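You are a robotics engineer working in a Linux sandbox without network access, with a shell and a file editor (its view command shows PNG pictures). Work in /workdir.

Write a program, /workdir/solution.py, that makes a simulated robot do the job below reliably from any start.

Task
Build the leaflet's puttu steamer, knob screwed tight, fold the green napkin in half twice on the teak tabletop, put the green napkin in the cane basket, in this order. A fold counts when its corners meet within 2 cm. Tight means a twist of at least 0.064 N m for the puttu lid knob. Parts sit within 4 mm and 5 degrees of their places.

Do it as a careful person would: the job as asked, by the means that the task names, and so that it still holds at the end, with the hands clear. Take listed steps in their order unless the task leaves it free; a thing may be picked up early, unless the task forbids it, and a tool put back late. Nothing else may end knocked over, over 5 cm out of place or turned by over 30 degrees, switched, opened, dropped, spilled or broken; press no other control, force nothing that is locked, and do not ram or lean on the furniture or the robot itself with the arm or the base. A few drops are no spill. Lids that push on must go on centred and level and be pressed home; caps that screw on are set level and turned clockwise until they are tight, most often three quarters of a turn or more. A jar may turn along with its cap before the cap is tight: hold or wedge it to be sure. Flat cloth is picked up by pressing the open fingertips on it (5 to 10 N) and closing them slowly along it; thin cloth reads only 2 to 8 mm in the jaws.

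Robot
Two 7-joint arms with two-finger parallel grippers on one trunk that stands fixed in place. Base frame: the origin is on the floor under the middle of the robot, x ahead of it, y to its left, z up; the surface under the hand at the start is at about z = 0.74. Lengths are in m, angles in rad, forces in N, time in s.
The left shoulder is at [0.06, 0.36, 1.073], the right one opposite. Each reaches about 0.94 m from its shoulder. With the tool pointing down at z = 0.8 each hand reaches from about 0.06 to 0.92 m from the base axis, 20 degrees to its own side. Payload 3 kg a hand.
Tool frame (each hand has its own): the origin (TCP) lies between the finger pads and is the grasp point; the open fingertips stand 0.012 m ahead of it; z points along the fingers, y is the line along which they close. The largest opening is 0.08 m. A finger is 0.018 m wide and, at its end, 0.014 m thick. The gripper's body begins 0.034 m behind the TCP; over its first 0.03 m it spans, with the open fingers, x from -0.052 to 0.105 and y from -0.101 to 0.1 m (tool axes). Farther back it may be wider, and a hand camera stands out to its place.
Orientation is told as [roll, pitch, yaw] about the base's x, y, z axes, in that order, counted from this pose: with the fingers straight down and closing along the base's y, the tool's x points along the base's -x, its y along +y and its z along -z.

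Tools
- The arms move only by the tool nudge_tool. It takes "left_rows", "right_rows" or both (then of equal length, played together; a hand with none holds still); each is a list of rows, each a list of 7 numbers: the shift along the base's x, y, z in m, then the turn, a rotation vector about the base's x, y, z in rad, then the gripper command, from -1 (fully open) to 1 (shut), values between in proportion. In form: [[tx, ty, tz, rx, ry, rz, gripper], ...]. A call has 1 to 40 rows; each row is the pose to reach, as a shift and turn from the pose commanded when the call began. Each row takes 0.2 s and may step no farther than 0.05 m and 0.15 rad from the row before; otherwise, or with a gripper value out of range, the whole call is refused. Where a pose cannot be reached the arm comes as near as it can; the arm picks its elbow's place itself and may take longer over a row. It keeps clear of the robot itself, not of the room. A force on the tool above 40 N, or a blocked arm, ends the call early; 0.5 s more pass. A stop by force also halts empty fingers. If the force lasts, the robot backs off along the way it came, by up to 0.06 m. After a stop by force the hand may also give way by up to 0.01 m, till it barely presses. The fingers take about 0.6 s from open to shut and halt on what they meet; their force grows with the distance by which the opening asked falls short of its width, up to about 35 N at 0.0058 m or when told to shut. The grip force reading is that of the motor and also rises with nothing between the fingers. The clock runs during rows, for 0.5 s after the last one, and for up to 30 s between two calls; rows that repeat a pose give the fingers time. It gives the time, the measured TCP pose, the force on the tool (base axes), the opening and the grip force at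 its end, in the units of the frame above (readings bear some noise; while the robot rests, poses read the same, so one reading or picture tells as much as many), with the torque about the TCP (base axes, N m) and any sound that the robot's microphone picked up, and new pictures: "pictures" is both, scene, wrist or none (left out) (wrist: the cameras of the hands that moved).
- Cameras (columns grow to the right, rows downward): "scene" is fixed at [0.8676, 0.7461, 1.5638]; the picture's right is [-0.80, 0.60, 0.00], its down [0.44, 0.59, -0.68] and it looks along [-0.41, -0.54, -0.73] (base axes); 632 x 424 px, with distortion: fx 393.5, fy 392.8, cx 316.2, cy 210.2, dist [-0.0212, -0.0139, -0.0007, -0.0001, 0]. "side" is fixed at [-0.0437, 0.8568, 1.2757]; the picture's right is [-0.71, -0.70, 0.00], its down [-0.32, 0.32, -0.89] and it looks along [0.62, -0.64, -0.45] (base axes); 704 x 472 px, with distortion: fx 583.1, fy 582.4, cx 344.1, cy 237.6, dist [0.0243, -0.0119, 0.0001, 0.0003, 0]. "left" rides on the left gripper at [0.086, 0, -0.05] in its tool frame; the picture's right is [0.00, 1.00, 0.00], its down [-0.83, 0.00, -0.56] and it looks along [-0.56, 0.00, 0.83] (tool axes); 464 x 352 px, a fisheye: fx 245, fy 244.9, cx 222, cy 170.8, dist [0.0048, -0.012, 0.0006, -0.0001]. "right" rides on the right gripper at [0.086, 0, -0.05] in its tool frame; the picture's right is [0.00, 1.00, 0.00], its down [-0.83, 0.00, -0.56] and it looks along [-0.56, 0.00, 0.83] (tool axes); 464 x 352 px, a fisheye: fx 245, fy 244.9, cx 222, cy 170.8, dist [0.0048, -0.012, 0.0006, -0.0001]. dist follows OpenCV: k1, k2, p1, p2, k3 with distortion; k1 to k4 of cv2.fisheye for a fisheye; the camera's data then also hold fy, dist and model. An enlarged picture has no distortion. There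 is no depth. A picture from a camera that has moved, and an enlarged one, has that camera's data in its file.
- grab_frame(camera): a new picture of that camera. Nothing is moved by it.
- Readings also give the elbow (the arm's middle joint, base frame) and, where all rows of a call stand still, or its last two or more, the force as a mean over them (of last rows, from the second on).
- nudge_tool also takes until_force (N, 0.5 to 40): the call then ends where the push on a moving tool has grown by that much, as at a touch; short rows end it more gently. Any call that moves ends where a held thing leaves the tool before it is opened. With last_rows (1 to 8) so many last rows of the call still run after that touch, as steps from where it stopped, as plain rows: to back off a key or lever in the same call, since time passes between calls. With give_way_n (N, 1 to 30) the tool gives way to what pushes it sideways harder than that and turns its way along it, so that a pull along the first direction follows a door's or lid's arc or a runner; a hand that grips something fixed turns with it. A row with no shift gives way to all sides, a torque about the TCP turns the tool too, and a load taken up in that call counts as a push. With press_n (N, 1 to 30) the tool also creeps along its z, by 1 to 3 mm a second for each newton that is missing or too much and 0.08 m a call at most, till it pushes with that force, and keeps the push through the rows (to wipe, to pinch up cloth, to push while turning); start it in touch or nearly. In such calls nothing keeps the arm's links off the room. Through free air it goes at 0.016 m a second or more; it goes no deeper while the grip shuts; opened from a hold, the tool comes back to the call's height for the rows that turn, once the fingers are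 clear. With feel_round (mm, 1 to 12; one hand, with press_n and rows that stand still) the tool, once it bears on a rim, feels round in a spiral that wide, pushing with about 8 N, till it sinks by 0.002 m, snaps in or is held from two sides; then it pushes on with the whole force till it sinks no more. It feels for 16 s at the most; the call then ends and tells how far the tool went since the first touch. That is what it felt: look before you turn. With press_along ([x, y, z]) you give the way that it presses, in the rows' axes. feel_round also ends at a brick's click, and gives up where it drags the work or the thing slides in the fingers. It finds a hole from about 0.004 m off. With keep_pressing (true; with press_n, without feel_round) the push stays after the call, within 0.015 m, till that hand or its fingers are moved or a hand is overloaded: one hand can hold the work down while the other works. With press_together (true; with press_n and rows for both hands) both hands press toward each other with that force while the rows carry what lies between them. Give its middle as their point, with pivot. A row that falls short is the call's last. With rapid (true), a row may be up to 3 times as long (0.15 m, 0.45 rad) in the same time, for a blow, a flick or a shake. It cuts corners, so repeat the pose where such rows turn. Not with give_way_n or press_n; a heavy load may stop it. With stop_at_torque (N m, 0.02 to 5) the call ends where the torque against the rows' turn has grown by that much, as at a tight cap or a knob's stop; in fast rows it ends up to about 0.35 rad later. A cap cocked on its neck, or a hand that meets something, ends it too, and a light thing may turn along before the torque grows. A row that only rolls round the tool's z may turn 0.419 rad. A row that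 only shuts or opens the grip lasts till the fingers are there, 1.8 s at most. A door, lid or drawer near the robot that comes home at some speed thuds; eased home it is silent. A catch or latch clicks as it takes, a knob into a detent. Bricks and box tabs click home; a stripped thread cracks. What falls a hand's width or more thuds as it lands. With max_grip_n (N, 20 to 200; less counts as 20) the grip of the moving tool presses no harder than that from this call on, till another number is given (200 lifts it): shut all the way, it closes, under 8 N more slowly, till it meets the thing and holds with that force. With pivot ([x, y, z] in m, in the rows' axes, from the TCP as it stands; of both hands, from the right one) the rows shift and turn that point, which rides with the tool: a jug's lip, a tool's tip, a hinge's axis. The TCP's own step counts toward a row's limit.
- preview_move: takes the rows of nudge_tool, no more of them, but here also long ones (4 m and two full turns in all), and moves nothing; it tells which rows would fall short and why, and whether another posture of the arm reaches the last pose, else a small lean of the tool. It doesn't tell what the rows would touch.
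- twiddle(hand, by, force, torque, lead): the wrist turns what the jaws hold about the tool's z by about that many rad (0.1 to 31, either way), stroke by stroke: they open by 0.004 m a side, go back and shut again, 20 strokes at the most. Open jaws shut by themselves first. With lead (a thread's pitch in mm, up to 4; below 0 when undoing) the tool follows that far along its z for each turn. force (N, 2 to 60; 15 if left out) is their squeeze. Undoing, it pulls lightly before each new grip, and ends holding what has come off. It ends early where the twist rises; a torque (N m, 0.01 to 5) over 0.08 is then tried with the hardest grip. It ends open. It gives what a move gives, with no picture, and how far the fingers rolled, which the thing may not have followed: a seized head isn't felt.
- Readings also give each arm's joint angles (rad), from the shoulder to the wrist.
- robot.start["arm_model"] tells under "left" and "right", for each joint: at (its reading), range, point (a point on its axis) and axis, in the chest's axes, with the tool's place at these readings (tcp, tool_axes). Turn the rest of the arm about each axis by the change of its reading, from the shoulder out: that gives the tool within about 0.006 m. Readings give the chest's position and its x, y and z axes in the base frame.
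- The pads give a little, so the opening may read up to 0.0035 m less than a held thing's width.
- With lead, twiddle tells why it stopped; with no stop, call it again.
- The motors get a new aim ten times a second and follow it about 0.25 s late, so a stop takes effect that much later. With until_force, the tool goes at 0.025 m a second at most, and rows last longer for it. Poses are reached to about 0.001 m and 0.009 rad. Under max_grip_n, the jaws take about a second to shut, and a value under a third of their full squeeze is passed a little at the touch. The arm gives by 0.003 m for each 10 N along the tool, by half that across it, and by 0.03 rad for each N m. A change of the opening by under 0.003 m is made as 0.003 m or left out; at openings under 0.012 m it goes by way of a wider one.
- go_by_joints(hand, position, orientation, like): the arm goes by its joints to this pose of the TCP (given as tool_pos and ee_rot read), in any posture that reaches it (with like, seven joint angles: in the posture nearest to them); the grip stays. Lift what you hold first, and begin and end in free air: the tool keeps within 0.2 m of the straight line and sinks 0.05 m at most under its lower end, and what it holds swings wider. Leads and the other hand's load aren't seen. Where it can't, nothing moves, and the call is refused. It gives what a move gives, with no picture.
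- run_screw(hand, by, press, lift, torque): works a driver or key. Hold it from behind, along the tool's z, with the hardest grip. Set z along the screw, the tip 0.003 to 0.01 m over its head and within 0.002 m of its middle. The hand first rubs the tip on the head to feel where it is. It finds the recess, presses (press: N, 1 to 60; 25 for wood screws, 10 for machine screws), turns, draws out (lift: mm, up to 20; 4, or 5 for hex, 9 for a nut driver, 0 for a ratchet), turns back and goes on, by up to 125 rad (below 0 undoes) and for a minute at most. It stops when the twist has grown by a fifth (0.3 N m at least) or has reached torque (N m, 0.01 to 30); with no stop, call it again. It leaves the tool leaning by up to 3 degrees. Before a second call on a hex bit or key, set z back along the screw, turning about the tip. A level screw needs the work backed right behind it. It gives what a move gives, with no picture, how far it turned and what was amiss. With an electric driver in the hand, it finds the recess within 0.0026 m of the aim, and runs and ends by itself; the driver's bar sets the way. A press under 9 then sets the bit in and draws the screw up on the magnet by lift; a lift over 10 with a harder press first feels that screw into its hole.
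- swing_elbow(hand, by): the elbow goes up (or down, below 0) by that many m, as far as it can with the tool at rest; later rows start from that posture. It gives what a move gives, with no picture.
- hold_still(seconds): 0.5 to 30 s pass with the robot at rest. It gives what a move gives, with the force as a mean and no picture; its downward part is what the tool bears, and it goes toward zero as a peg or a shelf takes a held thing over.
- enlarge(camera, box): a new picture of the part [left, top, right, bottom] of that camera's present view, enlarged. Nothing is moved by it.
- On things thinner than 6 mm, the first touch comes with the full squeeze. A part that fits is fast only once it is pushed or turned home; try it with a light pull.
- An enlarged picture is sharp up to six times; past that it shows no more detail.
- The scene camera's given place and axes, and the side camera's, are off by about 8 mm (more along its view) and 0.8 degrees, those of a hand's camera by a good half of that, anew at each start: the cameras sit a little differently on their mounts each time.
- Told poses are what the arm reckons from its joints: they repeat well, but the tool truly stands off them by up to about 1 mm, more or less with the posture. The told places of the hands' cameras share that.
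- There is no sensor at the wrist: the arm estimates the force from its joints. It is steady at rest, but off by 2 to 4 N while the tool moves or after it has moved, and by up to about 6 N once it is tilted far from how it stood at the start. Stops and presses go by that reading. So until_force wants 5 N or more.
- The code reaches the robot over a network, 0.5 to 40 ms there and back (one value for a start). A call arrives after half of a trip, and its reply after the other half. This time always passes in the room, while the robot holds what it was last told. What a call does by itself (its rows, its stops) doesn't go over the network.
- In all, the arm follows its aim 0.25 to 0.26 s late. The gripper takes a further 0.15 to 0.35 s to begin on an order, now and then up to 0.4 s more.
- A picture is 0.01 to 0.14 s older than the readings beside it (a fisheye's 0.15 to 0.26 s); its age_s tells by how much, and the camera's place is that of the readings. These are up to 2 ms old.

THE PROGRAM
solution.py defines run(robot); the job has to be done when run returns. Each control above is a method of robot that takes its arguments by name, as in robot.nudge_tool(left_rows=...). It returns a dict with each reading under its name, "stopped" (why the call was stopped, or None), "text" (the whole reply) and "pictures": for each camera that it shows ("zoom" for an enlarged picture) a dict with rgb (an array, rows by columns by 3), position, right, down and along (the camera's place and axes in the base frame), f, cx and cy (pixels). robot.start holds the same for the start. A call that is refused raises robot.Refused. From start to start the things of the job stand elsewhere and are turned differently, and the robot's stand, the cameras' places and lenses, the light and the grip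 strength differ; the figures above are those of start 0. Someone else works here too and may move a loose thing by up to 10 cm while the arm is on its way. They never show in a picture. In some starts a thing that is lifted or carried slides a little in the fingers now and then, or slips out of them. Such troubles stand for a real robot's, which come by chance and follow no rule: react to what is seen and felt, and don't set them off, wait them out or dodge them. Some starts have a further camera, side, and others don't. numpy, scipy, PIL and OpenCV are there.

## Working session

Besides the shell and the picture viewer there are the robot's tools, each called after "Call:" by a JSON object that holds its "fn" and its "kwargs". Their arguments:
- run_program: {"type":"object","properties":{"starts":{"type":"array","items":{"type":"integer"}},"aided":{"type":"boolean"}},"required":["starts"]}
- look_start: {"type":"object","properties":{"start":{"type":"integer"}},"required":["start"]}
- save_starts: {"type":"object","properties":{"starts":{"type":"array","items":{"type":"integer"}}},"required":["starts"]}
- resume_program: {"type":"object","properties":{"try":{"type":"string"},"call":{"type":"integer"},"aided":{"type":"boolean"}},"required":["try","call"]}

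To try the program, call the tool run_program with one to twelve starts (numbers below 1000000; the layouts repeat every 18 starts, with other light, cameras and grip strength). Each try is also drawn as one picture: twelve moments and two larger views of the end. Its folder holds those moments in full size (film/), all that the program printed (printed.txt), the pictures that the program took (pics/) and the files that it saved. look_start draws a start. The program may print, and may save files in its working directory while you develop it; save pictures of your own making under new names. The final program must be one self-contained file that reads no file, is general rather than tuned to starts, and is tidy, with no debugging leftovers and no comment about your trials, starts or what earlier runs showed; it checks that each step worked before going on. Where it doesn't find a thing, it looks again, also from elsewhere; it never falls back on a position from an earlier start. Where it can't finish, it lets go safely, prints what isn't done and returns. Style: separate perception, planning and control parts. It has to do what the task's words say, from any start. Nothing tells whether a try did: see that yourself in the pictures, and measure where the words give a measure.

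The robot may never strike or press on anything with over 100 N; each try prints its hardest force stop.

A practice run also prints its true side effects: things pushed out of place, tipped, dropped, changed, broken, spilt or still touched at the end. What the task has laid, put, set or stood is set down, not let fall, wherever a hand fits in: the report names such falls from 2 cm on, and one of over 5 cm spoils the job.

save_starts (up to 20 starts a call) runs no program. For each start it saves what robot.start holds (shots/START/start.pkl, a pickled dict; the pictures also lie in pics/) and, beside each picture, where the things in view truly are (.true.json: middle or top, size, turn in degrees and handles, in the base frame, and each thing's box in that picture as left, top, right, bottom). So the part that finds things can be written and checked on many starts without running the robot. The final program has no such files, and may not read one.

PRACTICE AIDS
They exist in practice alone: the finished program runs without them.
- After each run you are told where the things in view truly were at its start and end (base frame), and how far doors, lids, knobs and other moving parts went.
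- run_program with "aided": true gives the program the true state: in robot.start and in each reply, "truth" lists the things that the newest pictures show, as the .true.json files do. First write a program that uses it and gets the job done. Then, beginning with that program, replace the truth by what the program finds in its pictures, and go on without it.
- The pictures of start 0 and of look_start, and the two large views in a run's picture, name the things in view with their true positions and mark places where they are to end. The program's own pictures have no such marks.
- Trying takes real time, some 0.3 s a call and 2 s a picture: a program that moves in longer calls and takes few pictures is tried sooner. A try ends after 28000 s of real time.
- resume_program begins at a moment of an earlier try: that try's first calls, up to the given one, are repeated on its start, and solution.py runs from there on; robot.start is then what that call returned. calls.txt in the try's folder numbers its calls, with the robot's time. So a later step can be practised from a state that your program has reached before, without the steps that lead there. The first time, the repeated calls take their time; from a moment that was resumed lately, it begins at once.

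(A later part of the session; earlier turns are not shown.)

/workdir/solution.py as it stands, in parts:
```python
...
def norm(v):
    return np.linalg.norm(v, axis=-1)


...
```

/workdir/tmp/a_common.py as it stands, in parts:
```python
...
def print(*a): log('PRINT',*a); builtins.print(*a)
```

```bash
cd /workdir; mkdir -p tmp/src_crimp && cp src/*.py tmp/src_crimp/; rm -rf src; cp -r tmp/src_072 src; cat src/*.py > solution.py; cmp solution.py tmp/final_072.py; python -m py_compile solution.py; python dev/lint.py solution.py | grep UNDEF; wc solution.py; nproc; for d in runs/071* runs/064*; do echo $d $(stat -c %y $d/printed.txt | cut -c12-19) $(stat -c %w $d | cut -c12-19) $(wc -l < $d/calls.txt); done; cat src/66_cloth.py; cat src/90_main.py
```

```text
  3113  18360 157601 solution.py
2
runs/071_start271 19:58:01 19:58:01 249
runs/071_start272 20:26:52 19:58:05 283
runs/071_start275 20:01:07 19:58:04 350
runs/071_start276 20:26:36 19:57:58 420
runs/071_start277 19:57:27 19:57:26 19
runs/071_start279 20:29:32 19:57:27 427
runs/071_start282 20:12:11 19:57:24 303
runs/071_start284 19:57:25 19:57:25 313
runs/071_start285 20:23:53 19:57:26 336
runs/071_start286 20:13:22 19:57:26 475
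runs/071_start288 20:12:07 19:58:02 406
runs/071_start291 20:16:20 19:57:58 263
runs/064_start138 15:02:45 14:01:42 847
runs/064_start198 15:11:38 14:01:37 876
runs/064_start199 14:01:43 14:01:43 459
runs/064_start201 15:09:57 14:02:49 655
runs/064_start203 15:14:21 14:01:42 865
runs/064_start204 14:20:39 14:01:43 533
runs/064_start206 14:14:54 14:02:47 604
runs/064_start207 14:01:42 14:01:42 450
runs/064_start208 14:05:52 14:02:50 438
runs/064_start211 14:02:48 14:02:47 529
runs/064_start213 14:06:49 14:02:41 516
runs/064_start214 14:35:59 14:02:50 520
# ---------------------------------------------------------------------------
# Control: the napkin
# ---------------------------------------------------------------------------

PINCH_FORCE, PINNING_FORCE, STROKING_FORCE, HOLDING_FORCE, TAUT_FORCE = 8, 12, 4, 5, 5
LEAST_CLOTH, MOST_CLOTH = 0.0008, 0.006
CLOSING_DIP = 0.015
MOST_SKEW, LEAST_GAIN = 0.009, 0.003
MOST_SET_BACK_ON_TABLE, MOST_SET_BACK_IN_BASKET = 0.0155, 0.022
MOST_MOVES, MOST_PULLS, BASKET_CHECKS_APART = 36, 3, 6
FUSSY_MOVES, FUSSY_LAYS, FUSSY_FOLDS = 22, 5, 2


class Folder:
    """Spreads the napkin, folds it and puts it in the basket.

    It is spread by hanging it from pinches and laying it down again. The first fold is made by hanging it from
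    the ends of a midline, the second by carrying one end over onto the other. `folds` holds a frame for each
    fold made, whose x the fold faces.
    """

    def __init__(self, pilot):
        self.pilot, self.rig, self.room = pilot, pilot.rig, pilot.room
        self.folds, self.shunned, self.lips, self.margins = [], [], [], []
        self.move_count, self.lay_count, self.fold_count = 0, 0, 0
        self.stroked_faults, self.last_share = np.inf, 0.0

    def see(self, points):
        view = self.pilot.look(points, 0.07, (0.52, 0.46, 0.58), (1.5, 1.35, 1.2))
        napkin = Napkin(Plan(view, points.min(axis=0) - 0.09, points.max(axis=0) + 0.09, TABLE + 0.002), self.room.front)
        self.room.napkin = napkin.outline[::10]
        return napkin

    def look(self):
        """The napkin as it lies now, sought where it was last known to be and then over the whole table."""
        sightings = itertools.chain([self.room.napkin], map(rough_napkin, self.pilot.overviews()))
        for points in filter(len, sightings):
            with contextlib.suppress(StepFailed):
                for _ in range(2):
                    napkin = self.see(points)
                    if napkin.whole:
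                        return napkin
                    points = self.room.napkin
        raise StepFailed("the napkin cannot be seen whole")

    def find_basket(self):
        room = self.room
        room.basket = find_basket(self.pilot.look(room.basket @ (BASKET.corners * (1.3, 1.3, 1)), 0.08, (0.52, 0.46, 0.58), (1.5, 1.35, 1.2, 1.05)))

    def approach(self, picks, opening):
        """Bring the open hands just over their pinches; two hands come in from their own sides."""
        rig, space = self.rig, self.pilot.space()
        if len(picks) == 1:
            self.pilot.park(other(*picks))
        for hand, pick in picks.items():
            aside = (vec(0, 0.06 if hand == "left" else -0.06, 0) + 0.05 * level(pick.R[:, 0])) * (len(picks) - 1)
            options = [space.lifted(hand, pick.shifted(aside * share), height) for share in (1, 0.5, 0) for height in (0.9, 0.98, 0.85)]
            self.pilot.travel(hand, options[np.argmax(space.ease(hand, options, FULL_OPENING)[0].clip(None, 0.5))])
        rig.opening.update({hand: opening for hand in picks})
        rig.glide({hand: [pick.raised(0.06)] for hand, pick in picks.items()})

    def work_jaws(self, hands, openings, ahead, dip=0.0):
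        """Take the fingers through the openings.

        The hands follow along ahead, so that the trailing fingers stay in place, and tip so as to dip the leading ones.
        """
        rig, steps = self.rig, {}
        for hand in hands:
            shares = (np.array(openings) - rig.opening[hand]) / (openings[-1] - rig.opening[hand])
            change = np.r_[ahead * (openings[-1] - rig.opening[hand]) / 2, dip * np.cross(UP, ahead)]
            steps[hand] = [(rig.pose(hand).nudged(share * change), opening) for share, opening in zip(shares, openings)]
        return rig.play(steps, go_on=True)

    def pinch(self, carry):
        """Press the fingertips on the cloth and close them."""
        rig, hang, picks = self.rig, carry.hang, carry.picks
        rig.glide({hand: [pick.raised(0.003)] for hand, pick in picks.items()}, within=0.0014, lever=0.16, speed=0.12)
        unloaded, opening = rig.loads(picks), hang.opening
        for attempt in range(5):
            rig.bear_down(unloaded, PINNING_FORCE if hang.pinned else PINCH_FORCE, 0.003 * (attempt == 0), evenly=hang.pinned)
            openings = np.linspace(opening, 0.014, int(max(opening - 0.014, 0) / (0.005 if hang.pinned else 0.009)) + 1)[1:]
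            jammed = self.work_jaws(picks, [*openings, 0.0, 0.0], hang.edge.R[:, 0] * hang.pinned, CLOSING_DIP * (attempt == 0))["stopped"]
            opening = min(map(rig.width, picks))
            if not jammed or opening < 0.012:
                break
            rig.opening.update({hand: rig.width(hand) for hand in picks})
        for _ in range(3):
            if max(map(rig.width, picks)) > MOST_CLOTH:
                rig.jaws(picks, 0.0, 0.0)
        if not self.holding(picks):
            raise StepFailed("a pinch came up empty")

    def holding(self, hands):
        return all(self.rig.width(hand) > LEAST_CLOTH for hand in hands)

    def draw_taut(self, carry):
        """Part the hands till the held edge pulls; gives the span at which it is straight but not strained."""
        rig = self.rig
        tops = {hand: path[:1] for hand, path in carry.descent(carry.widest_span()).items()}
        pulled = rig.follow(tops, speed=0.02, until_force=TAUT_FORCE)["stopped"]
        return max(carry.hang.span, norm(rig.pose("left").p - rig.pose("right").p) - 0.015 * bool(pulled))

    def smooth_out(self, carry, ahead):
        """Open the fingers on the cloth: the trailing ones stay in place while the leading ones stroke it out ahead."""
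        rig, space, hands = self.rig, self.pilot.space(), list(carry.sides)
        openings = (carry.hang.opening - 0.008,) * carry.hang.pinned + (0.044, 0.034)
        widest = next((opening for opening in openings if has_way_ahead(space, list(map(rig.pose, hands)), ahead, opening)), PARTING)
        if not carry.hang.pinned:
            rig.bear_down(rig.loads(hands), STROKING_FORCE, 0.003)
        self.work_jaws(hands, [*np.arange(0.012, widest - 0.003, 0.008), widest, widest], ahead)

    def brush_out(self, hands, ahead):
        """Let go of an edge that is curled back over the cloth, and brush it out flat as far as there is room."""
        rig, space = self.rig, self.pilot.space()
        poses = [rig.pose(hand) for hand in hands]
        opening, way = next((choice for choice in ((BRUSH_OPENING, BRUSH), (PARTING, BRUSH), (PARTING, BRUSH / 2))
                             if has_way_ahead(space, poses, ahead, *choice)), (PARTING, 0.0))
        slope = poses[0].R[:, 1] * np.sign(poses[0].R[:, 1] @ ahead)
        self.work_jaws(hands, [*np.arange(0.014, opening - 0.003, 0.008), opening, opening], slope)
        rig.follow({hand: [rig.pose(hand).shifted(ahead * way)] for hand in hands}, speed=0.04)

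    def hold_down(self, hang, sides):
        """Set the fingertips lightly on the cloth."""
        rig, poses = self.rig, {hand: pinching(self.room, hang, side) for hand, side in sides.items()}
        rig.opening.update({hand: hang.opening for hand in sides})
        rig.follow({hand: [pose.raised(0.035)] for hand, pose in poses.items()}, rest=2)
        rig.glide({hand: [pose.raised(0.006)] for hand, pose in poses.items()}, within=0.002, lever=0.16, speed=0.06)
        rig.bear_down(rig.loads(sides), HOLDING_FORCE, 0.002)

    def pull_out(self, hang, sides, length):
        """Hold the lower layers down with the leading finger, which stays in place, and draw the top one toward it with the other."""
        self.approach({hand: pinching(self.room, hang, side) for hand, side in sides.items()}, hang.opening)
        try:
            self.hold_down(hang, sides)
            openings = np.linspace(hang.opening, hang.opening - length, int(length / 0.004) + 1)[1:]
            self.work_jaws(sides, [*openings, openings[-1], openings[-1]], -hang.edge.R[:, 0])
        finally:
            self.withdraw(sides)

    def press_out(self, hang, sides):
        """Hold the cloth down with one finger of each hand, which stays in place, and stroke it out backward with the other."""
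        rig = self.rig
        self.hold_down(hang, sides)
        openings, steps = np.r_[np.linspace(PRESS_OPENING, FULL_OPENING, 10), FULL_OPENING, FULL_OPENING], {}
        for hand in sides:
            start = rig.pose(hand)
            way = -start.R[:, 1] * np.sign(start.R[:, 1] @ hang.edge.R[:, 0])
            steps[hand] = [(start.shifted(way * (reached - PRESS_OPENING) / 2), asked) for reached, asked in itertools.pairwise(openings)]
        rig.play(steps, go_on=True)
        self.let_go(sides)

    def let_go(self, hands):
        """Part the fingers, if they are still shut, and raise them off the cloth."""
        rig = self.rig
        if min(rig.opening[hand] for hand in hands) < PARTING:
            rig.jaws(hands, 0.014, PARTING, PARTING)
        rig.follow({hand: [rig.pose(hand).raised(0.045)] for hand in hands}, speed=0.1)

    def withdraw(self, hands):
        rig = self.rig
        if min(rig.pose(hand).p[2] for hand in hands) < TABLE + 0.05 or min(rig.opening[hand] for hand in hands) < PARTING:
            self.let_go(hands)
        rig.opening.update({hand: FULL_OPENING for hand in hands})
        rig.follow({hand: [rig.pose(hand).shifted(0.04 * level(rig.pose(hand).R[:, 0]) + UP * 0.08)] for hand in hands})

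    def miss(self, paths, stop):
        return max(norm(path[stop].p - self.rig.pose(hand).p) for hand, path in paths.items())

    def lower(self, carry, descent):
        """Follow the descent; where the hands cannot, they take hanging cloth back down the way that they came."""
        self.rig.follow(descent, speed=0.12, rest=1, go_on=True)
        if self.miss(descent, -1) > 0.02:
            if not isinstance(carry, Tow):
                trail = {hand: [carry.picks[hand].raised(0.015), *hoist, *descent[hand]] for hand, hoist in carry.hoist.items()}
                nearest = min(range(len(next(iter(trail.values())))), key=lambda stop: self.miss(trail, stop))
                self.rig.follow({hand: path[max(0, nearest - 1)::-1] for hand, path in trail.items()}, speed=0.12, go_on=True)
            raise StepFailed("the hands could not follow their way")
        if not self.holding(descent):
            raise StepFailed("the napkin slipped out of the fingers")

    def peel(self, carry):
        """Raise a pinned edge a little; it is put down again unless the table is bare where it lay."""
        rig, hands = self.rig, list(carry.sides)
        rig.follow(carry.peel, speed=0.08, rest=1, go_on=True)
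        covered = [green_share(self.pilot.glance(hand), spots) for hand, spots in carry.vacated.items() if len(spots) > 50]
        if not self.holding(hands) or max(covered, default=0) > 0.1:
            rig.follow(carry.hands([carry.held.raised(0.02), carry.held.raised(0.004)], carry.hang.span), speed=0.08, go_on=True)
            self.smooth_out(carry, carry.held.R[:, 0])
            raise StepFailed("a layer stayed on the table")

    def carry_out(self, carry):
        """Take the napkin up and lay it down as planned; if that fails, it is set down and let go."""
        hang, hands, hoist = carry.hang, list(carry.sides), carry.hoist
        turning_over, ahead = isinstance(carry, Turnover), carry.lay.end.R[:, 0]
        self.approach(carry.picks, hang.opening)
        try:
            self.pinch(carry)
            if turning_over:
                self.peel(carry)
            self.rig.follow(hoist, speed=0.1 if hang.pinned else 0.16, rest=0 if turning_over else 4, go_on=True)
            if not turning_over:
                self.room.napkin = carry.lay.end @ hang.footprint
            is_up = self.holding(hands) and self.miss(hoist, -1) < 0.01
            self.lower(carry, carry.descent(self.draw_taut(carry) if hang.slack and is_up else hang.span))
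            if turning_over:
                self.let_go(hands)
                for start, _ in carry.pressings:
                    self.press_out(start, carry.sides)
            elif hang.flipped:
                self.brush_out(hands, ahead)
            else:
                self.smooth_out(carry, ahead)
        finally:
            self.withdraw(hands)

    def stroke(self, hand, path):
        """Pass the shut fingers just over the cloth."""
        rig, (first, last) = self.rig, path
        self.approach({hand: first}, 0.0)
        rig.glide({hand: [first.raised(0.02)]}, within=0.001)
        rig.follow({hand: [first, last, last.raised(0.03)]}, speed=0.06)
        rig.opening[hand] = FULL_OPENING
        rig.follow({hand: [last.raised(0.1)]})

    def open_flaps(self, lines):
        hand = LOOKER
        for line in lines:
            if stroke := plan_stroke(self.pilot.space(), line, hand):
                hand = stroke[0]
                self.lips.append(line[1])
                self.stroke(*stroke)

    def iron(self, napkin):
        for hang, sides in plan_ironing(self.pilot.space(), napkin, self.folds):
            self.approach({hand: pinching(self.room, hang, side) for hand, side in sides.items()}, PRESS_OPENING)
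            try:
                self.press_out(hang, sides)
            finally:
                self.withdraw(sides)

    def relay(self, carry):
        """Lay the napkin out anew; the next hang has to be another one than this."""
        if carry is None:
            self.shunned = []
            raise StepFailed("the hands have no room to take the napkin")
        hang, end = carry.hang, carry.lay.end
        self.shunned.append(hang)
        self.lay_count, self.stroked_faults = self.lay_count + 1, np.inf
        self.carry_out(carry)
        self.shunned, self.lips = [replace(hang, edge=end)], [end @ vec(0.03, hang.offset + way * hang.width / 2, 0) for way in (1, -1)]

    def improve(self, napkin):
        """One move on a napkin that is not folded: spread it, open its corners or, once it is flat, fold it."""
        space, carry = self.pilot.space(), None
        skimming = napkin.share < min(0.7, self.last_share + 0.03)
        self.last_share = 0.0 if skimming else napkin.share
        if napkin.is_folded(0):
            sheet = Sheet(napkin)
            lines, faults = stroke_lines(sheet), (sheet.gaps[:, 1:] - 0.008).clip(0).sum()
            if lines and faults < 0.6 * self.stroked_faults and sheet.gaps.max() > FLAT_ENOUGH:
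                self.stroked_faults = faults
                self.open_flaps(lines)
                return
            carry = plan_first_fold(space, sheet, FLAT_ENOUGH + 0.001 * np.clip(self.lay_count - 3, 0, 2), self.lips, self.lay_count < FUSSY_LAYS)
            if carry:
                self.margins = [sheet.margin(carry.hang.edge.R @ way) for way in ((1, 0, 0), (0, 1, 0), (0, -1, 0))]
                self.fold_once(carry)
                return
            carry = plan_smoothing(space, sheet, self.shunned)
        self.relay(carry or plan_spreading(space, napkin, self.shunned, skimming))

    def fold_once(self, carry):
        self.carry_out(carry)
        napkin, self.shunned, self.fold_count = self.look(), [], self.fold_count + 1
        if not napkin.is_folded(1) or (self.fold_count <= FUSSY_FOLDS and skew(napkin, carry.lay.end) > MOST_SKEW):
            raise StepFailed("the corners of the first fold do not meet")
        self.folds = [carry.lay.end]
        self.iron(napkin)

    def fold_again(self, napkin):
        carry = plan_second_fold(self.pilot.space(), napkin, self.folds[0], self.shunned)
        if carry is None:
            self.folds = []
            raise StepFailed("the hands have no room for the second fold")
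        self.shunned.append(carry.hang)
        self.carry_out(carry)
        self.folds, self.shunned = [*self.folds, carry.fold], []
        self.even_out(self.look())

    def even_out(self, napkin):
        """Flatten the loose corner of the twice-folded napkin, then draw the top layer out for as long as that brings it nearer to the others."""
        if not napkin.is_folded(2):
            return
        self.iron(napkin)
        last_length = np.inf
        for _ in range(MOST_PULLS):
            napkin = self.look()
            pull = napkin.is_folded(2) and plan_evening(self.pilot.space(), LooseCorner.of(napkin, self.folds, self.margins))
            if not pull or pull[-1] > last_length - LEAST_GAIN:
                return
            self.pull_out(*pull)
            last_length = pull[-1]

    def stow(self, napkin):
        carry = plan_stowing(self.pilot.space(), napkin, self.folds, self.shunned)
        if carry is None:
            self.folds, self.shunned = [], []
            raise StepFailed("the hands have no room to put the napkin in the basket")
        self.shunned.append(carry.hang)
        try:
            self.carry_out(carry)
        finally:
            napkin = self.look()
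            self.folds = folds_after(carry, napkin, self.folds)
        self.even_out(napkin)

    def is_neat(self, napkin):
        """Whether the folds made so far hold; the loose corners are measured for as long as there are moves enough to begin again."""
        if not napkin.is_folded(len(self.folds)):
            return False
        if len(self.folds) < 2 or self.move_count > FUSSY_MOVES:
            return True
        most = MOST_SET_BACK_IN_BASKET if self.room.in_basket(napkin.middle) else MOST_SET_BACK_ON_TABLE
        return norm(LooseCorner.of(napkin, self.folds, self.margins).set_backs) < most

    def advance(self):
        """Look at the napkin and make the next move; tells whether it lies folded in the basket."""
        napkin = self.look()
        while self.folds and not self.is_neat(napkin):
            print(f"Fold {len(self.folds)} is not neat and has to be made again.")
            self.folds.pop()
        if len(self.folds) == 2 or self.move_count % BASKET_CHECKS_APART == 1:
            self.find_basket()
        if len(self.folds) == 2 and self.room.in_basket(napkin.outline).all():
            return True
        (self.improve, self.fold_again, self.stow)[len(self.folds)](napkin)
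        return False

    def fold_and_stow(self):
        while self.move_count < MOST_MOVES + 3 * len(self.folds):
            self.move_count += 1
            try:
                if self.advance():
                    return
            except StepFailed as trouble:
                print(f"Handling the napkin: {trouble}.")
        raise StepFailed("the napkin did not come to lie folded in the basket")


# ---------------------------------------------------------------------------
# The job
# ---------------------------------------------------------------------------

def run(robot):
    pilot = Pilot(robot)
    steps = {"find the things on the table": pilot.survey, "build the steamer": Builder(pilot).build,
             "fold the napkin and put it in the basket": Folder(pilot).fold_and_stow}
    try:
        for name, step in list(steps.items()):
            step()
            del steps[name]
        print("The steamer is built and the napkin lies folded in the basket.")
    except StepFailed as trouble:
        print(f"Giving up: {trouble}. Not done: {'; '.join(steps)}.")
    finally:
        for hand in HANDS:
            with contextlib.suppress(StepFailed):
                pilot.park(hand)
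```

Call:
{"fn": "run_program", "kwargs": {"starts": [306,307,308,309,310,311,312,313,314,315], "aided": false}}

```text
start 306: the program ran to its end; ended at 1501 s after 806 calls; force stops 0; side effects: none; picture: runs/074_start306/film.png
truly, at the start (base frame, m): puttu pot middle [0.541, 0.308, 0.799], turned -25.0 degrees; steam nozzle middle [0.374, 0.277, 0.772], turned 92.0 degrees; sieve disc middle [0.659, 0.395, 0.764], turned 101.0 degrees; puttu cup lid middle [0.563, 0.477, 0.77], turned -167.0 degrees; puttu cup middle [0.405, 0.494, 0.781], turned 59.0 degrees; puttu lid knob middle [0.397, 0.352, 0.759], turned -100.0 degrees; green napkin middle [0.493, -0.021, 0.764], its own corners [[0.524, -0.028, 0.741], [0.47, 0.065, 0.741], [0.427, 0.028, 0.757], [0.575, -0.16, 0.754]], 18% lying open; teak tabletop top [0.685, 0.003, 0.74], turned -90.0 degrees; cane basket top [0.485, -0.307, 0.745], turned -97.0 degrees; yellow prep board middle [0.497, 0.361, 0.745], turned -88.0 degrees; cane basket middle [0.485, -0.307, 0.757], turned -97.0 degrees
truly, at the end (base frame, m): puttu pot middle [0.54, 0.692, 0.789], turned -26.0 degrees; steam nozzle middle [0.541, 0.693, 0.853], turned 66.0 degrees; sieve disc middle [0.542, 0.692, 0.894], turned 76.0 degrees; puttu cup lid middle [0.542, 0.692, 0.933], turned 151.0 degrees; puttu cup middle [0.562, 0.707, 0.888], turned 35.0 degrees; puttu lid knob middle [0.542, 0.692, 0.953], turned 73.0 degrees; green napkin middle [0.48, -0.314, 0.749], its own corners [[0.584, -0.245, 0.746], [0.566, -0.245, 0.751], [0.564, -0.24, 0.75], [0.583, -0.244, 0.755]], 25% lying open; teak tabletop top [0.685, 0.003, 0.74], turned -90.0 degrees; cane basket top [0.485, -0.307, 0.745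], turned -97.0 degrees; cane basket middle [0.485, -0.307, 0.757], turned -97.0 degrees; yellow prep board middle [0.497, 0.361, 0.745], turned -88.0 degrees
Building the steamer: the knob is not in the fingers.
Handling the napkin: the hands could not follow their way.
Handling the napkin: a pinch came up empty.
The steamer is built and the napkin lies folded in the basket.

start 307: the program ran to its end; ended at 837 s after 496 calls; force stops 0; side effects: none; picture: runs/074_start307/film.png
truly, at the start (base frame, m): puttu pot middle [0.554, 0.429, 0.799], turned -33.0 degrees; steam nozzle middle [0.418, 0.459, 0.772], turned 89.0 degrees; sieve disc middle [0.722, 0.517, 0.761], turned 92.0 degrees; puttu cup lid middle [0.609, 0.65, 0.77], turned -153.0 degrees; puttu cup middle [0.465, 0.613, 0.781], turned 179.0 degrees; puttu lid knob middle [0.409, 0.549, 0.759], turned 89.0 degrees; green napkin middle [0.589, 0.264, 0.764], its own corners [[0.602, 0.25, 0.742], [0.609, 0.36, 0.741], [0.546, 0.336, 0.743], [0.598, 0.119, 0.747]], 18% lying open; teak tabletop top [0.735, 0.203, 0.74], turned -90.0 degrees; cane basket top [0.511, -0.165, 0.745], turned -77.0 degrees; yellow prep board middle [0.544, 0.537, 0.745], turned -91.0 degrees; cane basket middle [0.511, -0.165, 0.757], turned -77.0 degrees
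truly, at the end (base frame, m): puttu pot middle [0.443, 0.848, 0.789], turned -28.0 degrees; steam nozzle middle [0.443, 0.848, 0.853], turned 33.0 degrees; sieve disc middle [0.443, 0.848, 0.894], turned 39.0 degrees; puttu cup lid middle [0.443, 0.848, 0.933], turned 152.0 degrees; puttu cup middle [0.428, 0.867, 0.888], turned 128.0 degrees; puttu lid knob middle [0.443, 0.848, 0.953], turned -41.0 degrees; green napkin middle [0.521, -0.181, 0.748], its own corners [[0.608, -0.1, 0.749], [0.594, -0.092, 0.755], [0.597, -0.09, 0.75], [0.607, -0.098, 0.75]], 25% lying open; teak tabletop top [0.735, 0.203, 0.74], turned -90.0 degrees; cane basket top [0.511, -0.165, 0.745], turned -77.0 degrees; cane basket middle [0.511, -0.165, 0.757], turned -77.0 degrees; yellow prep board middle [0.544, 0.538, 0.745], turned -91.0 degrees
The steamer is built and the napkin lies folded in the basket.

start 308: the program ran to its end; ended at 979 s after 558 calls; force stops 0; side effects: none; picture: runs/074_start308/film.png
truly, at the start (base frame, m): puttu pot middle [0.541, 0.332, 0.799], turned -93.0 degrees; steam nozzle middle [0.411, 0.259, 0.77], turned -131.0 degrees; sieve disc middle [0.663, 0.271, 0.764], turned -3.0 degrees; puttu cup lid middle [0.65, 0.476, 0.77], turned -144.0 degrees; puttu cup middle [0.468, 0.471, 0.781], turned 177.0 degrees; puttu lid knob middle [0.695, 0.349, 0.759], turned 121.0 degrees; green napkin middle [0.605, 0.083, 0.763], its own corners [[0.636, 0.076, 0.74], [0.596, 0.179, 0.741], [0.554, 0.149, 0.754], [0.68, -0.015, 0.743]], 20% lying open; teak tabletop top [0.735, 0.053, 0.74], turned -90.0 degrees; cane basket top [0.551, -0.253, 0.745], turned -101.0 degrees; yellow prep board middle [0.544, 0.392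, 0.745], turned -93.0 degrees; cane basket middle [0.551, -0.253, 0.757], turned -101.0 degrees
truly, at the end (base frame, m): puttu pot middle [0.558, 0.725, 0.789], turned -88.0 degrees; steam nozzle middle [0.559, 0.724, 0.853], turned -141.0 degrees; sieve disc middle [0.558, 0.724, 0.894], turned -58.0 degrees; puttu cup lid middle [0.559, 0.724, 0.933], turned -60.0 degrees; puttu cup middle [0.545, 0.745, 0.888], turned 124.0 degrees; puttu lid knob middle [0.559, 0.724, 0.953], turned -81.0 degrees; green napkin middle [0.54, -0.233, 0.748], its own corners [[0.626, -0.151, 0.747], [0.62, -0.147, 0.756], [0.614, -0.147, 0.758], [0.624, -0.152, 0.746]], 25% lying open; teak tabletop top [0.735, 0.053, 0.74], turned -90.0 degrees; cane basket top [0.551, -0.253, 0.745], turned -101.0 degrees; yellow prep board middle [0.544, 0.392, 0.745], turned -93.0 degrees; cane basket middle [0.551, -0.253, 0.757], turned -101.0 degrees
The steamer is built and the napkin lies folded in the basket.

start 309: the program ran to its end; ended at 2222 s after 1167 calls; force stops 0; side effects: none; picture: runs/074_start309/film.png
truly, at the start (base frame, m): puttu pot middle [0.482, 0.341, 0.799], turned -89.0 degrees; steam nozzle middle [0.348, 0.291, 0.772], turned -76.0 degrees; sieve disc middle [0.623, 0.361, 0.764], turned 5.0 degrees; puttu cup lid middle [0.543, 0.541, 0.768], turned 137.0 degrees; puttu cup middle [0.367, 0.497, 0.781], turned 173.0 degrees; puttu lid knob middle [0.387, 0.388, 0.759], turned 102.0 degrees; green napkin middle [0.569, 0.015, 0.762], its own corners [[0.592, 0.004, 0.741], [0.597, 0.109, 0.741], [0.552, 0.096, 0.742], [0.497, -0.103, 0.741]], 22% lying open; teak tabletop top [0.685, 0.053, 0.74], turned -90.0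 degrees; cane basket top [0.53, -0.283, 0.745], turned -84.0 degrees; yellow prep board middle [0.481, 0.401, 0.745], turned -89.0 degrees
truly, at the end (base frame, m): puttu pot middle [0.393, 0.732, 0.789], turned -60.0 degrees; steam nozzle middle [0.395, 0.732, 0.853], turned -143.0 degrees; sieve disc middle [0.394, 0.732, 0.894], turned -45.0 degrees; puttu cup lid middle [0.394, 0.731, 0.933], turned 56.0 degrees; puttu cup middle [0.38, 0.752, 0.888], turned 126.0 degrees; puttu lid knob middle [0.394, 0.731, 0.953], turned 50.0 degrees; green napkin middle [0.531, -0.288, 0.749], its own corners [[0.606, -0.204, 0.759], [0.609, -0.194, 0.748], [0.613, -0.199, 0.747], [0.611, -0.198, 0.747]], 25% lying open; teak tabletop top [0.685, 0.053, 0.74], turned -90.0 degrees; cane basket top [0.53, -0.283, 0.745], turned -83.0 degrees; cane basket middle [0.53, -0.283, 0.757], turned -83.0 degrees; yellow prep board middle [0.481, 0.401, 0.745], turned -90.0 degrees
Handling the napkin: the napkin slipped out of the fingers.
Fold 2 is not neat and has to be made again.
Fold 1 is not neat and has to be made again.
Handling the napkin: a pinch came up empty.
Handling the napkin: the napkin slipped out of the fingers.
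Fold 2 is not neat and has to be made again.
Fold 1 is not neat and has to be made again.
Handling the napkin: a pinch came up empty.
The steamer is built and the napkin lies folded in the basket.

start 310: the program ran to its end; ended at 1333 s after 761 calls; force stops 0; side effects: none; picture: runs/074_start310/film.png
truly, at the start (base frame, m): puttu pot middle [0.436, 0.377, 0.799], turned -89.0 degrees; steam nozzle middle [0.293, 0.362, 0.772], turned -133.0 degrees; sieve disc middle [0.595, 0.319, 0.764], turned 137.0 degrees; puttu cup lid middle [0.579, 0.486, 0.77], turned -108.0 degrees; puttu cup middle [0.362, 0.573, 0.781], turned 54.0 degrees; puttu lid knob middle [0.3, 0.446, 0.759], turned 91.0 degrees; green napkin middle [0.431, 0.057, 0.762], its own corners [[0.456, 0.057, 0.741], [0.423, 0.158, 0.741], [0.382, 0.112, 0.771], [0.447, -0.089, 0.741]], 23% lying open; teak tabletop top [0.635, 0.103, 0.74], turned -90.0 degrees; cane basket top [0.417, -0.27, 0.745], turned -77.0 degrees; yellow prep board middle [0.435, 0.437, 0.745], turned -89.0 degrees; cane basket middle [0.417, -0.27, 0.757], turned -77.0 degrees
truly, at the end (base frame, m): puttu pot middle [0.523, 0.769, 0.789], turned -72.0 degrees; steam nozzle middle [0.523, 0.768, 0.853], turned 77.0 degrees; sieve disc middle [0.523, 0.768, 0.894], turned -12.0 degrees; puttu cup lid middle [0.523, 0.769, 0.933], turned -21.0 degrees; puttu cup middle [0.523, 0.743, 0.888], turned -90.0 degrees; puttu lid knob middle [0.523, 0.769, 0.953], turned -17.0 degrees; green napkin middle [0.426, -0.27, 0.748], its own corners [[0.49, -0.182, 0.762], [0.487, -0.171, 0.749], [0.503, -0.173, 0.751], [0.507, -0.176, 0.746]], 27% lying open; teak tabletop top [0.635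, 0.103, 0.74], turned -90.0 degrees; cane basket top [0.417, -0.27, 0.745], turned -77.0 degrees; cane basket middle [0.417, -0.27, 0.757], turned -77.0 degrees; yellow prep board middle [0.435, 0.437, 0.745], turned -89.0 degrees
Fold 2 is not neat and has to be made again.
Fold 1 is not neat and has to be made again.
The steamer is built and the napkin lies folded in the basket.

start 311: the program ran to its end; ended at 2442 s after 1307 calls; force stops 4, the hardest at 40 N; side effects: none; picture: runs/074_start311/film.png
truly, at the start (base frame, m): puttu pot middle [0.574, 0.43, 0.799], turned 26.0 degrees; steam nozzle middle [0.416, 0.428, 0.772], turned 41.0 degrees; sieve disc middle [0.715, 0.513, 0.764], turned -10.0 degrees; puttu cup lid middle [0.68, 0.638, 0.77], turned -54.0 degrees; puttu cup middle [0.506, 0.624, 0.781], turned 25.0 degrees; puttu lid knob middle [0.445, 0.526, 0.759], turned 91.0 degrees; green napkin middle [0.624, 0.117, 0.765], its own corners [[0.627, 0.113, 0.741], [0.631, 0.212, 0.741], [0.575, 0.182, 0.768], [0.641, -0.019, 0.797]], 18% lying open; teak tabletop top [0.785, 0.153, 0.74], turned -90.0 degrees; cane basket top [0.651, -0.132, 0.745], turned -107.0 degrees; cane basket middle [0.651, -0.132, 0.757], turned -107.0 degrees; yellow prep board middle [0.58, 0.518, 0.745], turned -89.0 degrees
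truly, at the end (base frame, m): puttu pot middle [0.493, 0.798, 0.789], turned 50.0 degrees; steam nozzle middle [0.492, 0.797, 0.853], turned -70.0 degrees; sieve disc middle [0.493, 0.798, 0.894], turned -120.0 degrees; puttu cup lid middle [0.491, 0.798, 0.933], turned 30.0 degrees; puttu cup middle [0.497, 0.773, 0.888], turned -79.0 degrees; puttu lid knob middle [0.491, 0.798, 0.953], turned 85.0 degrees; green napkin middle [0.656, 0.195, 0.742], its own corners [[0.445, 0.068, 0.741], [0.775, 0.011, 0.741], [0.868, 0.318, 0.743], [0.528, 0.403, 0.752]], 96% lying open; teak tabletop top [0.785, 0.153, 0.74], turned -90.0 degrees; cane basket top [0.636, -0.125, 0.745], turned -103.0 degrees; yellow prep board middle [0.58, 0.518, 0.745], turned -89.0 degrees
Handling the napkin: a pinch came up empty.
Fold 2 is not neat and has to be made again.
Fold 1 is not neat and has to be made again.
Fold 2 is not neat and has to be made again.
Fold 1 is not neat and has to be made again.
Fold 2 is not neat and has to be made again.
Fold 1 is not neat and has to be made again.
Giving up: the napkin did not come to lie folded in the basket. Not done: fold the napkin and put it in the basket.

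start 312: the program ran to its end; ended at 2533 s after 1328 calls; force stops 2, the hardest at 40 N; side effects: none; picture: runs/074_start312/film.png
truly, at the start (base frame, m): puttu pot middle [0.529, 0.282, 0.799], turned 168.0 degrees; steam nozzle middle [0.344, 0.236, 0.772], turned 179.0 degrees; sieve disc middle [0.642, 0.3, 0.764], turned 45.0 degrees; puttu cup lid middle [0.604, 0.462, 0.77], turned 48.0 degrees; puttu cup middle [0.43, 0.474, 0.781], turned -150.0 degrees; puttu lid knob middle [0.367, 0.347, 0.759], turned -88.0 degrees; green napkin middle [0.537, -0.061, 0.766], its own corners [[0.569, -0.069, 0.74], [0.563, 0.037, 0.741], [0.505, 0.015, 0.749], [0.549, -0.2, 0.756]], 22% lying open; teak tabletop top [0.685, 0.003, 0.74], turned -90.0 degrees; cane basket top [0.482, -0.298, 0.745], turned -86.0 degrees; yellow prep board middle [0.484, 0.35, 0.745], turned -93.0 degrees; cane basket middle [0.482, -0.298, 0.757], turned -86.0 degrees
truly, at the end (base frame, m): puttu pot middle [0.563, 0.678, 0.789], turned -178.0 degrees; steam nozzle middle [0.562, 0.678, 0.853], turned 5.0 degrees; sieve disc middle [0.562, 0.679, 0.894], turned -114.0 degrees; puttu cup lid middle [0.561, 0.678, 0.933], turned 136.0 degrees; puttu cup middle [0.577, 0.698, 0.888], turned 52.0 degrees; puttu lid knob middle [0.561, 0.678, 0.953], turned 15.0 degrees; green napkin middle [0.543, 0.152, 0.747], its own corners [[0.312, 0.182, 0.741], [0.497, -0.063, 0.741], [0.778, 0.116, 0.743], [0.571, 0.363, 0.757]], 84% lying open; teak tabletop top [0.685, 0.003, 0.74], turned -90.0 degrees; cane basket top [0.485, -0.294, 0.745], turned -86.0 degrees; cane basket middle [0.485, -0.294, 0.757], turned -86.0 degrees; yellow prep board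 middle [0.485, 0.35, 0.745], turned -93.0 degrees
Handling the napkin: the corners of the first fold do not meet.
Handling the napkin: the corners of the first fold do not meet.
Fold 2 is not neat and has to be made again.
Fold 1 is not neat and has to be made again.
Fold 2 is not neat and has to be made again.
Fold 1 is not neat and has to be made again.
Giving up: the napkin did not come to lie folded in the basket. Not done: fold the napkin and put it in the basket.

start 313: the program ran to its end; ended at 2394 s after 1356 calls; force stops 16, the hardest at 40 N; side effects: none; picture: runs/074_start313/film.png
truly, at the start (base frame, m): puttu pot middle [0.539, 0.467, 0.799], turned 95.0 degrees; steam nozzle middle [0.403, 0.416, 0.769], turned 111.0 degrees; sieve disc middle [0.542, 0.584, 0.764], turned -88.0 degrees; puttu cup lid middle [0.628, 0.636, 0.77], turned 92.0 degrees; puttu cup middle [0.484, 0.662, 0.781], turned -1.0 degrees; puttu lid knob middle [0.652, 0.565, 0.759], turned 10.0 degrees; green napkin middle [0.527, 0.17, 0.763], its own corners [[0.538, 0.153, 0.741], [0.572, 0.247, 0.741], [0.508, 0.251, 0.741], [0.486, 0.023, 0.778]], 20% lying open; teak tabletop top [0.735, 0.203, 0.74], turned -90.0 degrees; cane basket top [0.522, -0.086, 0.745], turned -80.0 degrees; cane basket middle [0.522, -0.086, 0.757], turned -80.0 degrees; yellow prep board middle [0.536, 0.563, 0.745], turned -88.0 degrees
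truly, at the end (base frame, m): puttu pot middle [0.437, 0.855, 0.789], turned 126.0 degrees; steam nozzle middle [0.438, 0.855, 0.853], turned 52.0 degrees; sieve disc middle [0.436, 0.854, 0.894], turned 156.0 degrees; puttu cup lid middle [0.437, 0.854, 0.933], turned -172.0 degrees; puttu cup middle [0.427, 0.833, 0.888], turned -116.0 degrees; puttu lid knob middle [0.437, 0.854, 0.953], turned 126.0 degrees; green napkin middle [0.535, -0.1, 0.749], its own corners [[0.61, -0.026, 0.763], [0.604, -0.027, 0.749], [0.624, -0.014, 0.754], [0.618, -0.015, 0.748]], 25% lying open; teak tabletop top [0.735, 0.203, 0.74], turned -90.0 degrees; cane basket top [0.523, -0.094, 0.745], turned -82.0 degrees; yellow prep board middle [0.536, 0.563, 0.745], turned -88.0 degrees
Building the steamer: a hand did not get to its place (stopped in row 7 (left hand): the held thing left the tool; the commanded pose is now the measured one).
Handling the napkin: the hands could not follow their way.
Fold 2 is not neat and has to be made again.
Fold 1 is not neat and has to be made again.
The steamer is built and the napkin lies folded in the basket.

start 314: the program ran to its end; ended at 1512 s after 900 calls; force stops 7, the hardest at 40 N; side effects: none; picture: runs/074_start314/film.png
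truly, at the start (base frame, m): puttu pot middle [0.539, 0.408, 0.799], turned 170.0 degrees; steam nozzle middle [0.406, 0.358, 0.77], turned -66.0 degrees; sieve disc middle [0.698, 0.37, 0.764], turned -85.0 degrees; puttu cup lid middle [0.602, 0.603, 0.77], turned 164.0 degrees; puttu cup middle [0.448, 0.68, 0.764], turned 42.0 degrees; puttu lid knob middle [0.757, 0.571, 0.749], turned 129.0 degrees; green napkin middle [0.622, 0.183, 0.762], its own corners [[0.646, 0.171, 0.741], [0.645, 0.279, 0.741], [0.575, 0.255, 0.759], [0.611, 0.043, 0.741]], 21% lying open; teak tabletop top [0.735, 0.153, 0.74], turned -90.0 degrees; cane basket top [0.519, -0.169, 0.745], turned -86.0 degrees; yellow prep board middle [0.535, 0.496, 0.745], turned -91.0 degrees; cane basket middle [0.519, -0.169, 0.757], turned -86.0 degrees
truly, at the end (base frame, m): puttu pot middle [0.59, 0.767, 0.789], turned -176.0 degrees; steam nozzle middle [0.59, 0.767, 0.853], turned -58.0 degrees; sieve disc middle [0.591, 0.768, 0.894], turned -137.0 degrees; puttu cup lid middle [0.591, 0.768, 0.933], turned 111.0 degrees; puttu cup middle [0.609, 0.783, 0.888], turned 38.0 degrees; puttu lid knob middle [0.591, 0.768, 0.953], turned -174.0 degrees; green napkin middle [0.519, -0.17, 0.748], its own corners [[0.602, -0.083, 0.749], [0.601, -0.089, 0.757], [0.609, -0.086, 0.755], [0.601, -0.085, 0.751]], 25% lying open; teak tabletop top [0.735, 0.153, 0.74], turned -90.0 degrees; cane basket top [0.519, -0.169, 0.745], turned -86.0 degrees; yellow prep board middle [0.535, 0.496, 0.745], turned -91.0 degrees; cane basket middle [0.519, -0.169, 0.757], turned -86.0 degrees
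Handling the napkin: a layer stayed on the table.
Fold 2 is not neat and has to be made again.
Fold 1 is not neat and has to be made again.
Handling the napkin: a layer stayed on the table.
The steamer is built and the napkin lies folded in the basket.

start 315: the program ran to its end; ended at 971 s after 570 calls; force stops 0; side effects: none; picture: runs/074_start315/film.png
truly, at the start (base frame, m): puttu pot middle [0.572, 0.367, 0.799], turned 49.0 degrees; steam nozzle middle [0.427, 0.366, 0.772], turned 94.0 degrees; sieve disc middle [0.71, 0.441, 0.764], turned 108.0 degrees; puttu cup lid middle [0.626, 0.565, 0.77], turned -162.0 degrees; puttu cup middle [0.486, 0.523, 0.781], turned -176.0 degrees; puttu lid knob middle [0.378, 0.434, 0.759], turned -135.0 degrees; green napkin middle [0.516, 0.07, 0.76], its own corners [[0.542, 0.069, 0.741], [0.519, 0.167, 0.741], [0.463, 0.122, 0.759], [0.549, -0.071, 0.741]], 21% lying open; teak tabletop top [0.735, 0.103, 0.74], turned -90.0 degrees; cane basket top [0.532, -0.24, 0.745], turned -88.0 degrees; yellow prep board middle [0.546, 0.455, 0.745], turned -86.0 degrees; cane basket middle [0.532, -0.24, 0.757], turned -88.0 degrees
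truly, at the end (base frame, m): puttu pot middle [0.441, 0.786, 0.789], turned 48.0 degrees; steam nozzle middle [0.441, 0.785, 0.853], turned 20.0 degrees; sieve disc middle [0.441, 0.787, 0.894], turned 32.0 degrees; puttu cup lid middle [0.44, 0.785, 0.933], turned -69.0 degrees; puttu cup middle [0.436, 0.809, 0.888], turned 102.0 degrees; puttu lid knob middle [0.44, 0.785, 0.953], turned 164.0 degrees; green napkin middle [0.533, -0.242, 0.748], its own corners [[0.622, -0.162, 0.747], [0.61, -0.16, 0.757], [0.623, -0.16, 0.752], [0.622, -0.161, 0.751]], 25% lying open; teak tabletop top [0.735, 0.103, 0.74], turned -90.0 degrees; cane basket top [0.532, -0.24, 0.745], turned -88.0 degrees; yellow prep board middle [0.546, 0.455, 0.745], turned -86.0 degrees; cane basket middle [0.532, -0.24, 0.757], turned -88.0 degrees
The steamer is built and the napkin lies folded in the basket.
```

```bash
cd /workdir; cmp solution.py tmp/final_072.py && echo same; python - <<'E'
import numpy as np, itertools
C={306:[[0.584,-0.245,0.746],[0.566,-0.245,0.751],[0.564,-0.24,0.75],[0.583,-0.244,0.755]],
307:[[0.608,-0.1,0.749],[0.594,-0.092,0.755],[0.597,-0.09,0.75],[0.607,-0.098,0.75]],
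308:[[0.626,-0.151,0.747],[0.62,-0.147,0.756],[0.614,-0.147,0.758],[0.624,-0.152,0.746]],
309:[[0.606,-0.204,0.759],[0.609,-0.194,0.748],[0.613,-0.199,0.747],[0.611,-0.198,0.747]],
310:[[0.49,-0.182,0.762],[0.487,-0.171,0.749],[0.503,-0.173,0.751],[0.507,-0.176,0.746]],
313:[[0.61,-0.026,0.763],[0.604,-0.027,0.749],[0.624,-0.014,0.754],[0.618,-0.015,0.748]],
314:[[0.602,-0.083,0.749],[0.601,-0.089,0.757],[0.609,-0.086,0.755],[0.601,-0.085,0.751]],
315:[[0.622,-0.162,0.747],[0.61,-0.16,0.757],[0.623,-0.16,0.752],[0.622,-0.161,0.751]]}
for k,c in C.items():
    c=np.array(c); print(k,[round(1000*max(np.linalg.norm((a-b)[:n]) for a,b in itertools.combinations(c,2)),1) for n in (3,2)])
E
for s in 306 307 308 309 310 311 312 313 314 315; do echo $s $(ls runs/074_start$s/pics | grep -c png) $(ls runs/074_start$s/pics | grep png | tail -2); done; ls runs/074_start310 runs/074_start310/film; grep -n "class LooseCorner" -A42 src/48_folding.py; grep -n "def folds_after" -A14 src/*.py; cat tmp/dry3.py | head -60
```

```text
same
306 [np.float64(21.0), np.float64(20.6)]
307 [np.float64(17.2), np.float64(16.1)]
308 [np.float64(16.8), np.float64(12.6)]
309 [np.float64(15.2), np.float64(10.4)]
310 [np.float64(24.1), np.float64(20.6)]
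313 [np.float64(24.4), np.float64(23.9)]
314 [np.float64(10.0), np.float64(8.5)]
315 [np.float64(15.7), np.float64(13.0)]
306 69 866_zoom.png 869_zoom.png
307 45 544_zoom.png 547_zoom.png
308 53 610_zoom.png 613_zoom.png
309 90 980_zoom.png 999_zoom.png
310 65 817_zoom.png 820_zoom.png
311 91 958_zoom.png 985_zoom.png
312 96 970_zoom.png 989_zoom.png
313 94 976_left.png 977_right.png
314 76 959_zoom.png 962_zoom.png
315 53 620_zoom.png 623_zoom.png
runs/074_start310:
calls.txt
film
film.png
pics
printed.txt
solution.py

runs/074_start310/film:
00_0s.png
01_51s.png
02_90s.png
03_143s.png
04_210s.png
05_327s.png
06_458s.png
07_667s.png
08_786s.png
09_974s.png
10_1140s.png
11_1333s.png
193:class LooseCorner:
194-    """The corner of the twice-folded napkin where its own corners meet.
195-
196-    The outward directions lead away from the second fold and from the first; the top layer lies back along them by the set-backs.
197-    """
198-    p: np.ndarray
199-    outward: np.ndarray
200-    set_backs: np.ndarray
201-
202-    @classmethod
203-    def of(cls, napkin, folds, margins):
204-        """The margins are those of the hems that lay ahead, to the left and to the right when the first fold was made."""
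205-        p, plaid = loose_first(napkin.corners_round(folds[1])[2:], folds)[0], Plaid(napkin)
206-        outward = np.array([plaid.axis_toward(-fold.R[:, 0]) for fold in folds[::-1]])
207-        top_margins = vec(margins[1 if folds[1].R[:, 0] @ folds[0].R[:, 1] > 0 else 2], margins[0]) - LIP_LOSSES
208-        return cls(p, outward, vec(*(plaid.set_back(p, outward[k], outward[1 - k], top_margins[k]) for k in (0, 1))))
209-
210-
211-def plan_evening(space, corner):
212-    """The pull that draws the top layer out to the others while a finger holds those down: its hang, its hand {hand: side} and its length."""
213-    ranked = []
214-    for k in np.flatnonzero(corner.set_backs > FAIR_SET_BACKS):
215-        for hold, inset, angle, splay in itertools.product((0.006, 0.01, 0.014), (0.022, 0.04), (0.0, -0.25, 0.25), (0.0, -0.15, 0.15)):
216-            length = corner.set_backs[k] - hold
217-            pin = corner.p - hold * corner.outward[k] - (max(corner.set_backs[1 - k], 0) + inset) * corner.outward[1 - k]
218-            edge = frame(at_height(pin, TABLE), heading(corner.outward[k]) + angle)
219-            opening = min(length + 0.04, FULL_OPENING)
220-            hang = Hang(along(edge, -opening / 2), 0.0, 0.0, 0.0, opening=opening, dip=PULL_DIP, splays=(splay, splay))
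221-            for sides in hand_choices(hang):
222-                tips = fingertips(pinching(space.room, hang, *sides.values()), opening)
223-                off_walls = space.room.in_basket(tips, -0.013).all() or not space.room.in_basket(tips).any()
224-                if length > 0.004 and off_walls and (ease := stroke_eases(space, [hang], sides)[0]) > 0.1:
225-                    merit = 100 * (length - FAIR_SET_BACKS[k]) + min(ease, 0.5) - abs(angle) - 2 * abs(splay) - 8 * inset + 0.1 * (LOOKER in sides)
226-                    ranked.append((merit, hang, sides, length))
227-    return max(ranked, key=lambda entry: entry[0])[1:] if ranked else None
228-
229-
230-# ---------------------------------------------------------------------------
231-# Planning: bringing the folded napkin into the basket
232-# ---------------------------------------------------------------------------
233-
234-DIAGONAL = HALF * np.sqrt(2)
235-TIP_LOOP, TIP_OPENING, TIP_DIP, TIP_LEAD = 0.05, 0.06, 0.036, 0.008
src/48_folding.py:336:def folds_after(carry, napkin, folds):
src/48_folding.py-337-    """The frames of the folds after a carry by the closed corner, however far it took the napkin."""
src/48_folding.py-338-    last = min(carry.stations, key=lambda edge: norm(along(edge, TIP_LOOP - DIAGONAL / 2).p - napkin.middle))
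src/48_folding.py-339-    return [last @ carry.held.inverse() @ fold for fold in folds]
src/48_folding.py-340-
s=open('/workdir/tmp/dry.py').read()
import sys
s=s.replace("['046_start145/n0%d'%i for i in (1,2,3,4,5,6)]","['%s/n%02d'%(sys.argv[1],int(i)) for i in sys.argv[2:]]").replace("range(6)","range(4)").replace("F=Folder(P);","F=Folder(P); F.lay_count=6; globals().update(MOST_SKEW=1,MOST_SET_BACK_ON_TABLE=1,MOST_SET_BACK_IN_BASKET=1); F.stroked_faults=0;")
s=s.replace("vars(P.room).update(vars(room_of(TRUTH)))","vars(P.room).update(vars(room_of(pickle.load(open('/workdir/tmp/rooms.pkl','rb'))[int(sys.argv[1].split('start')[1])%18])))")
exec(s)
```

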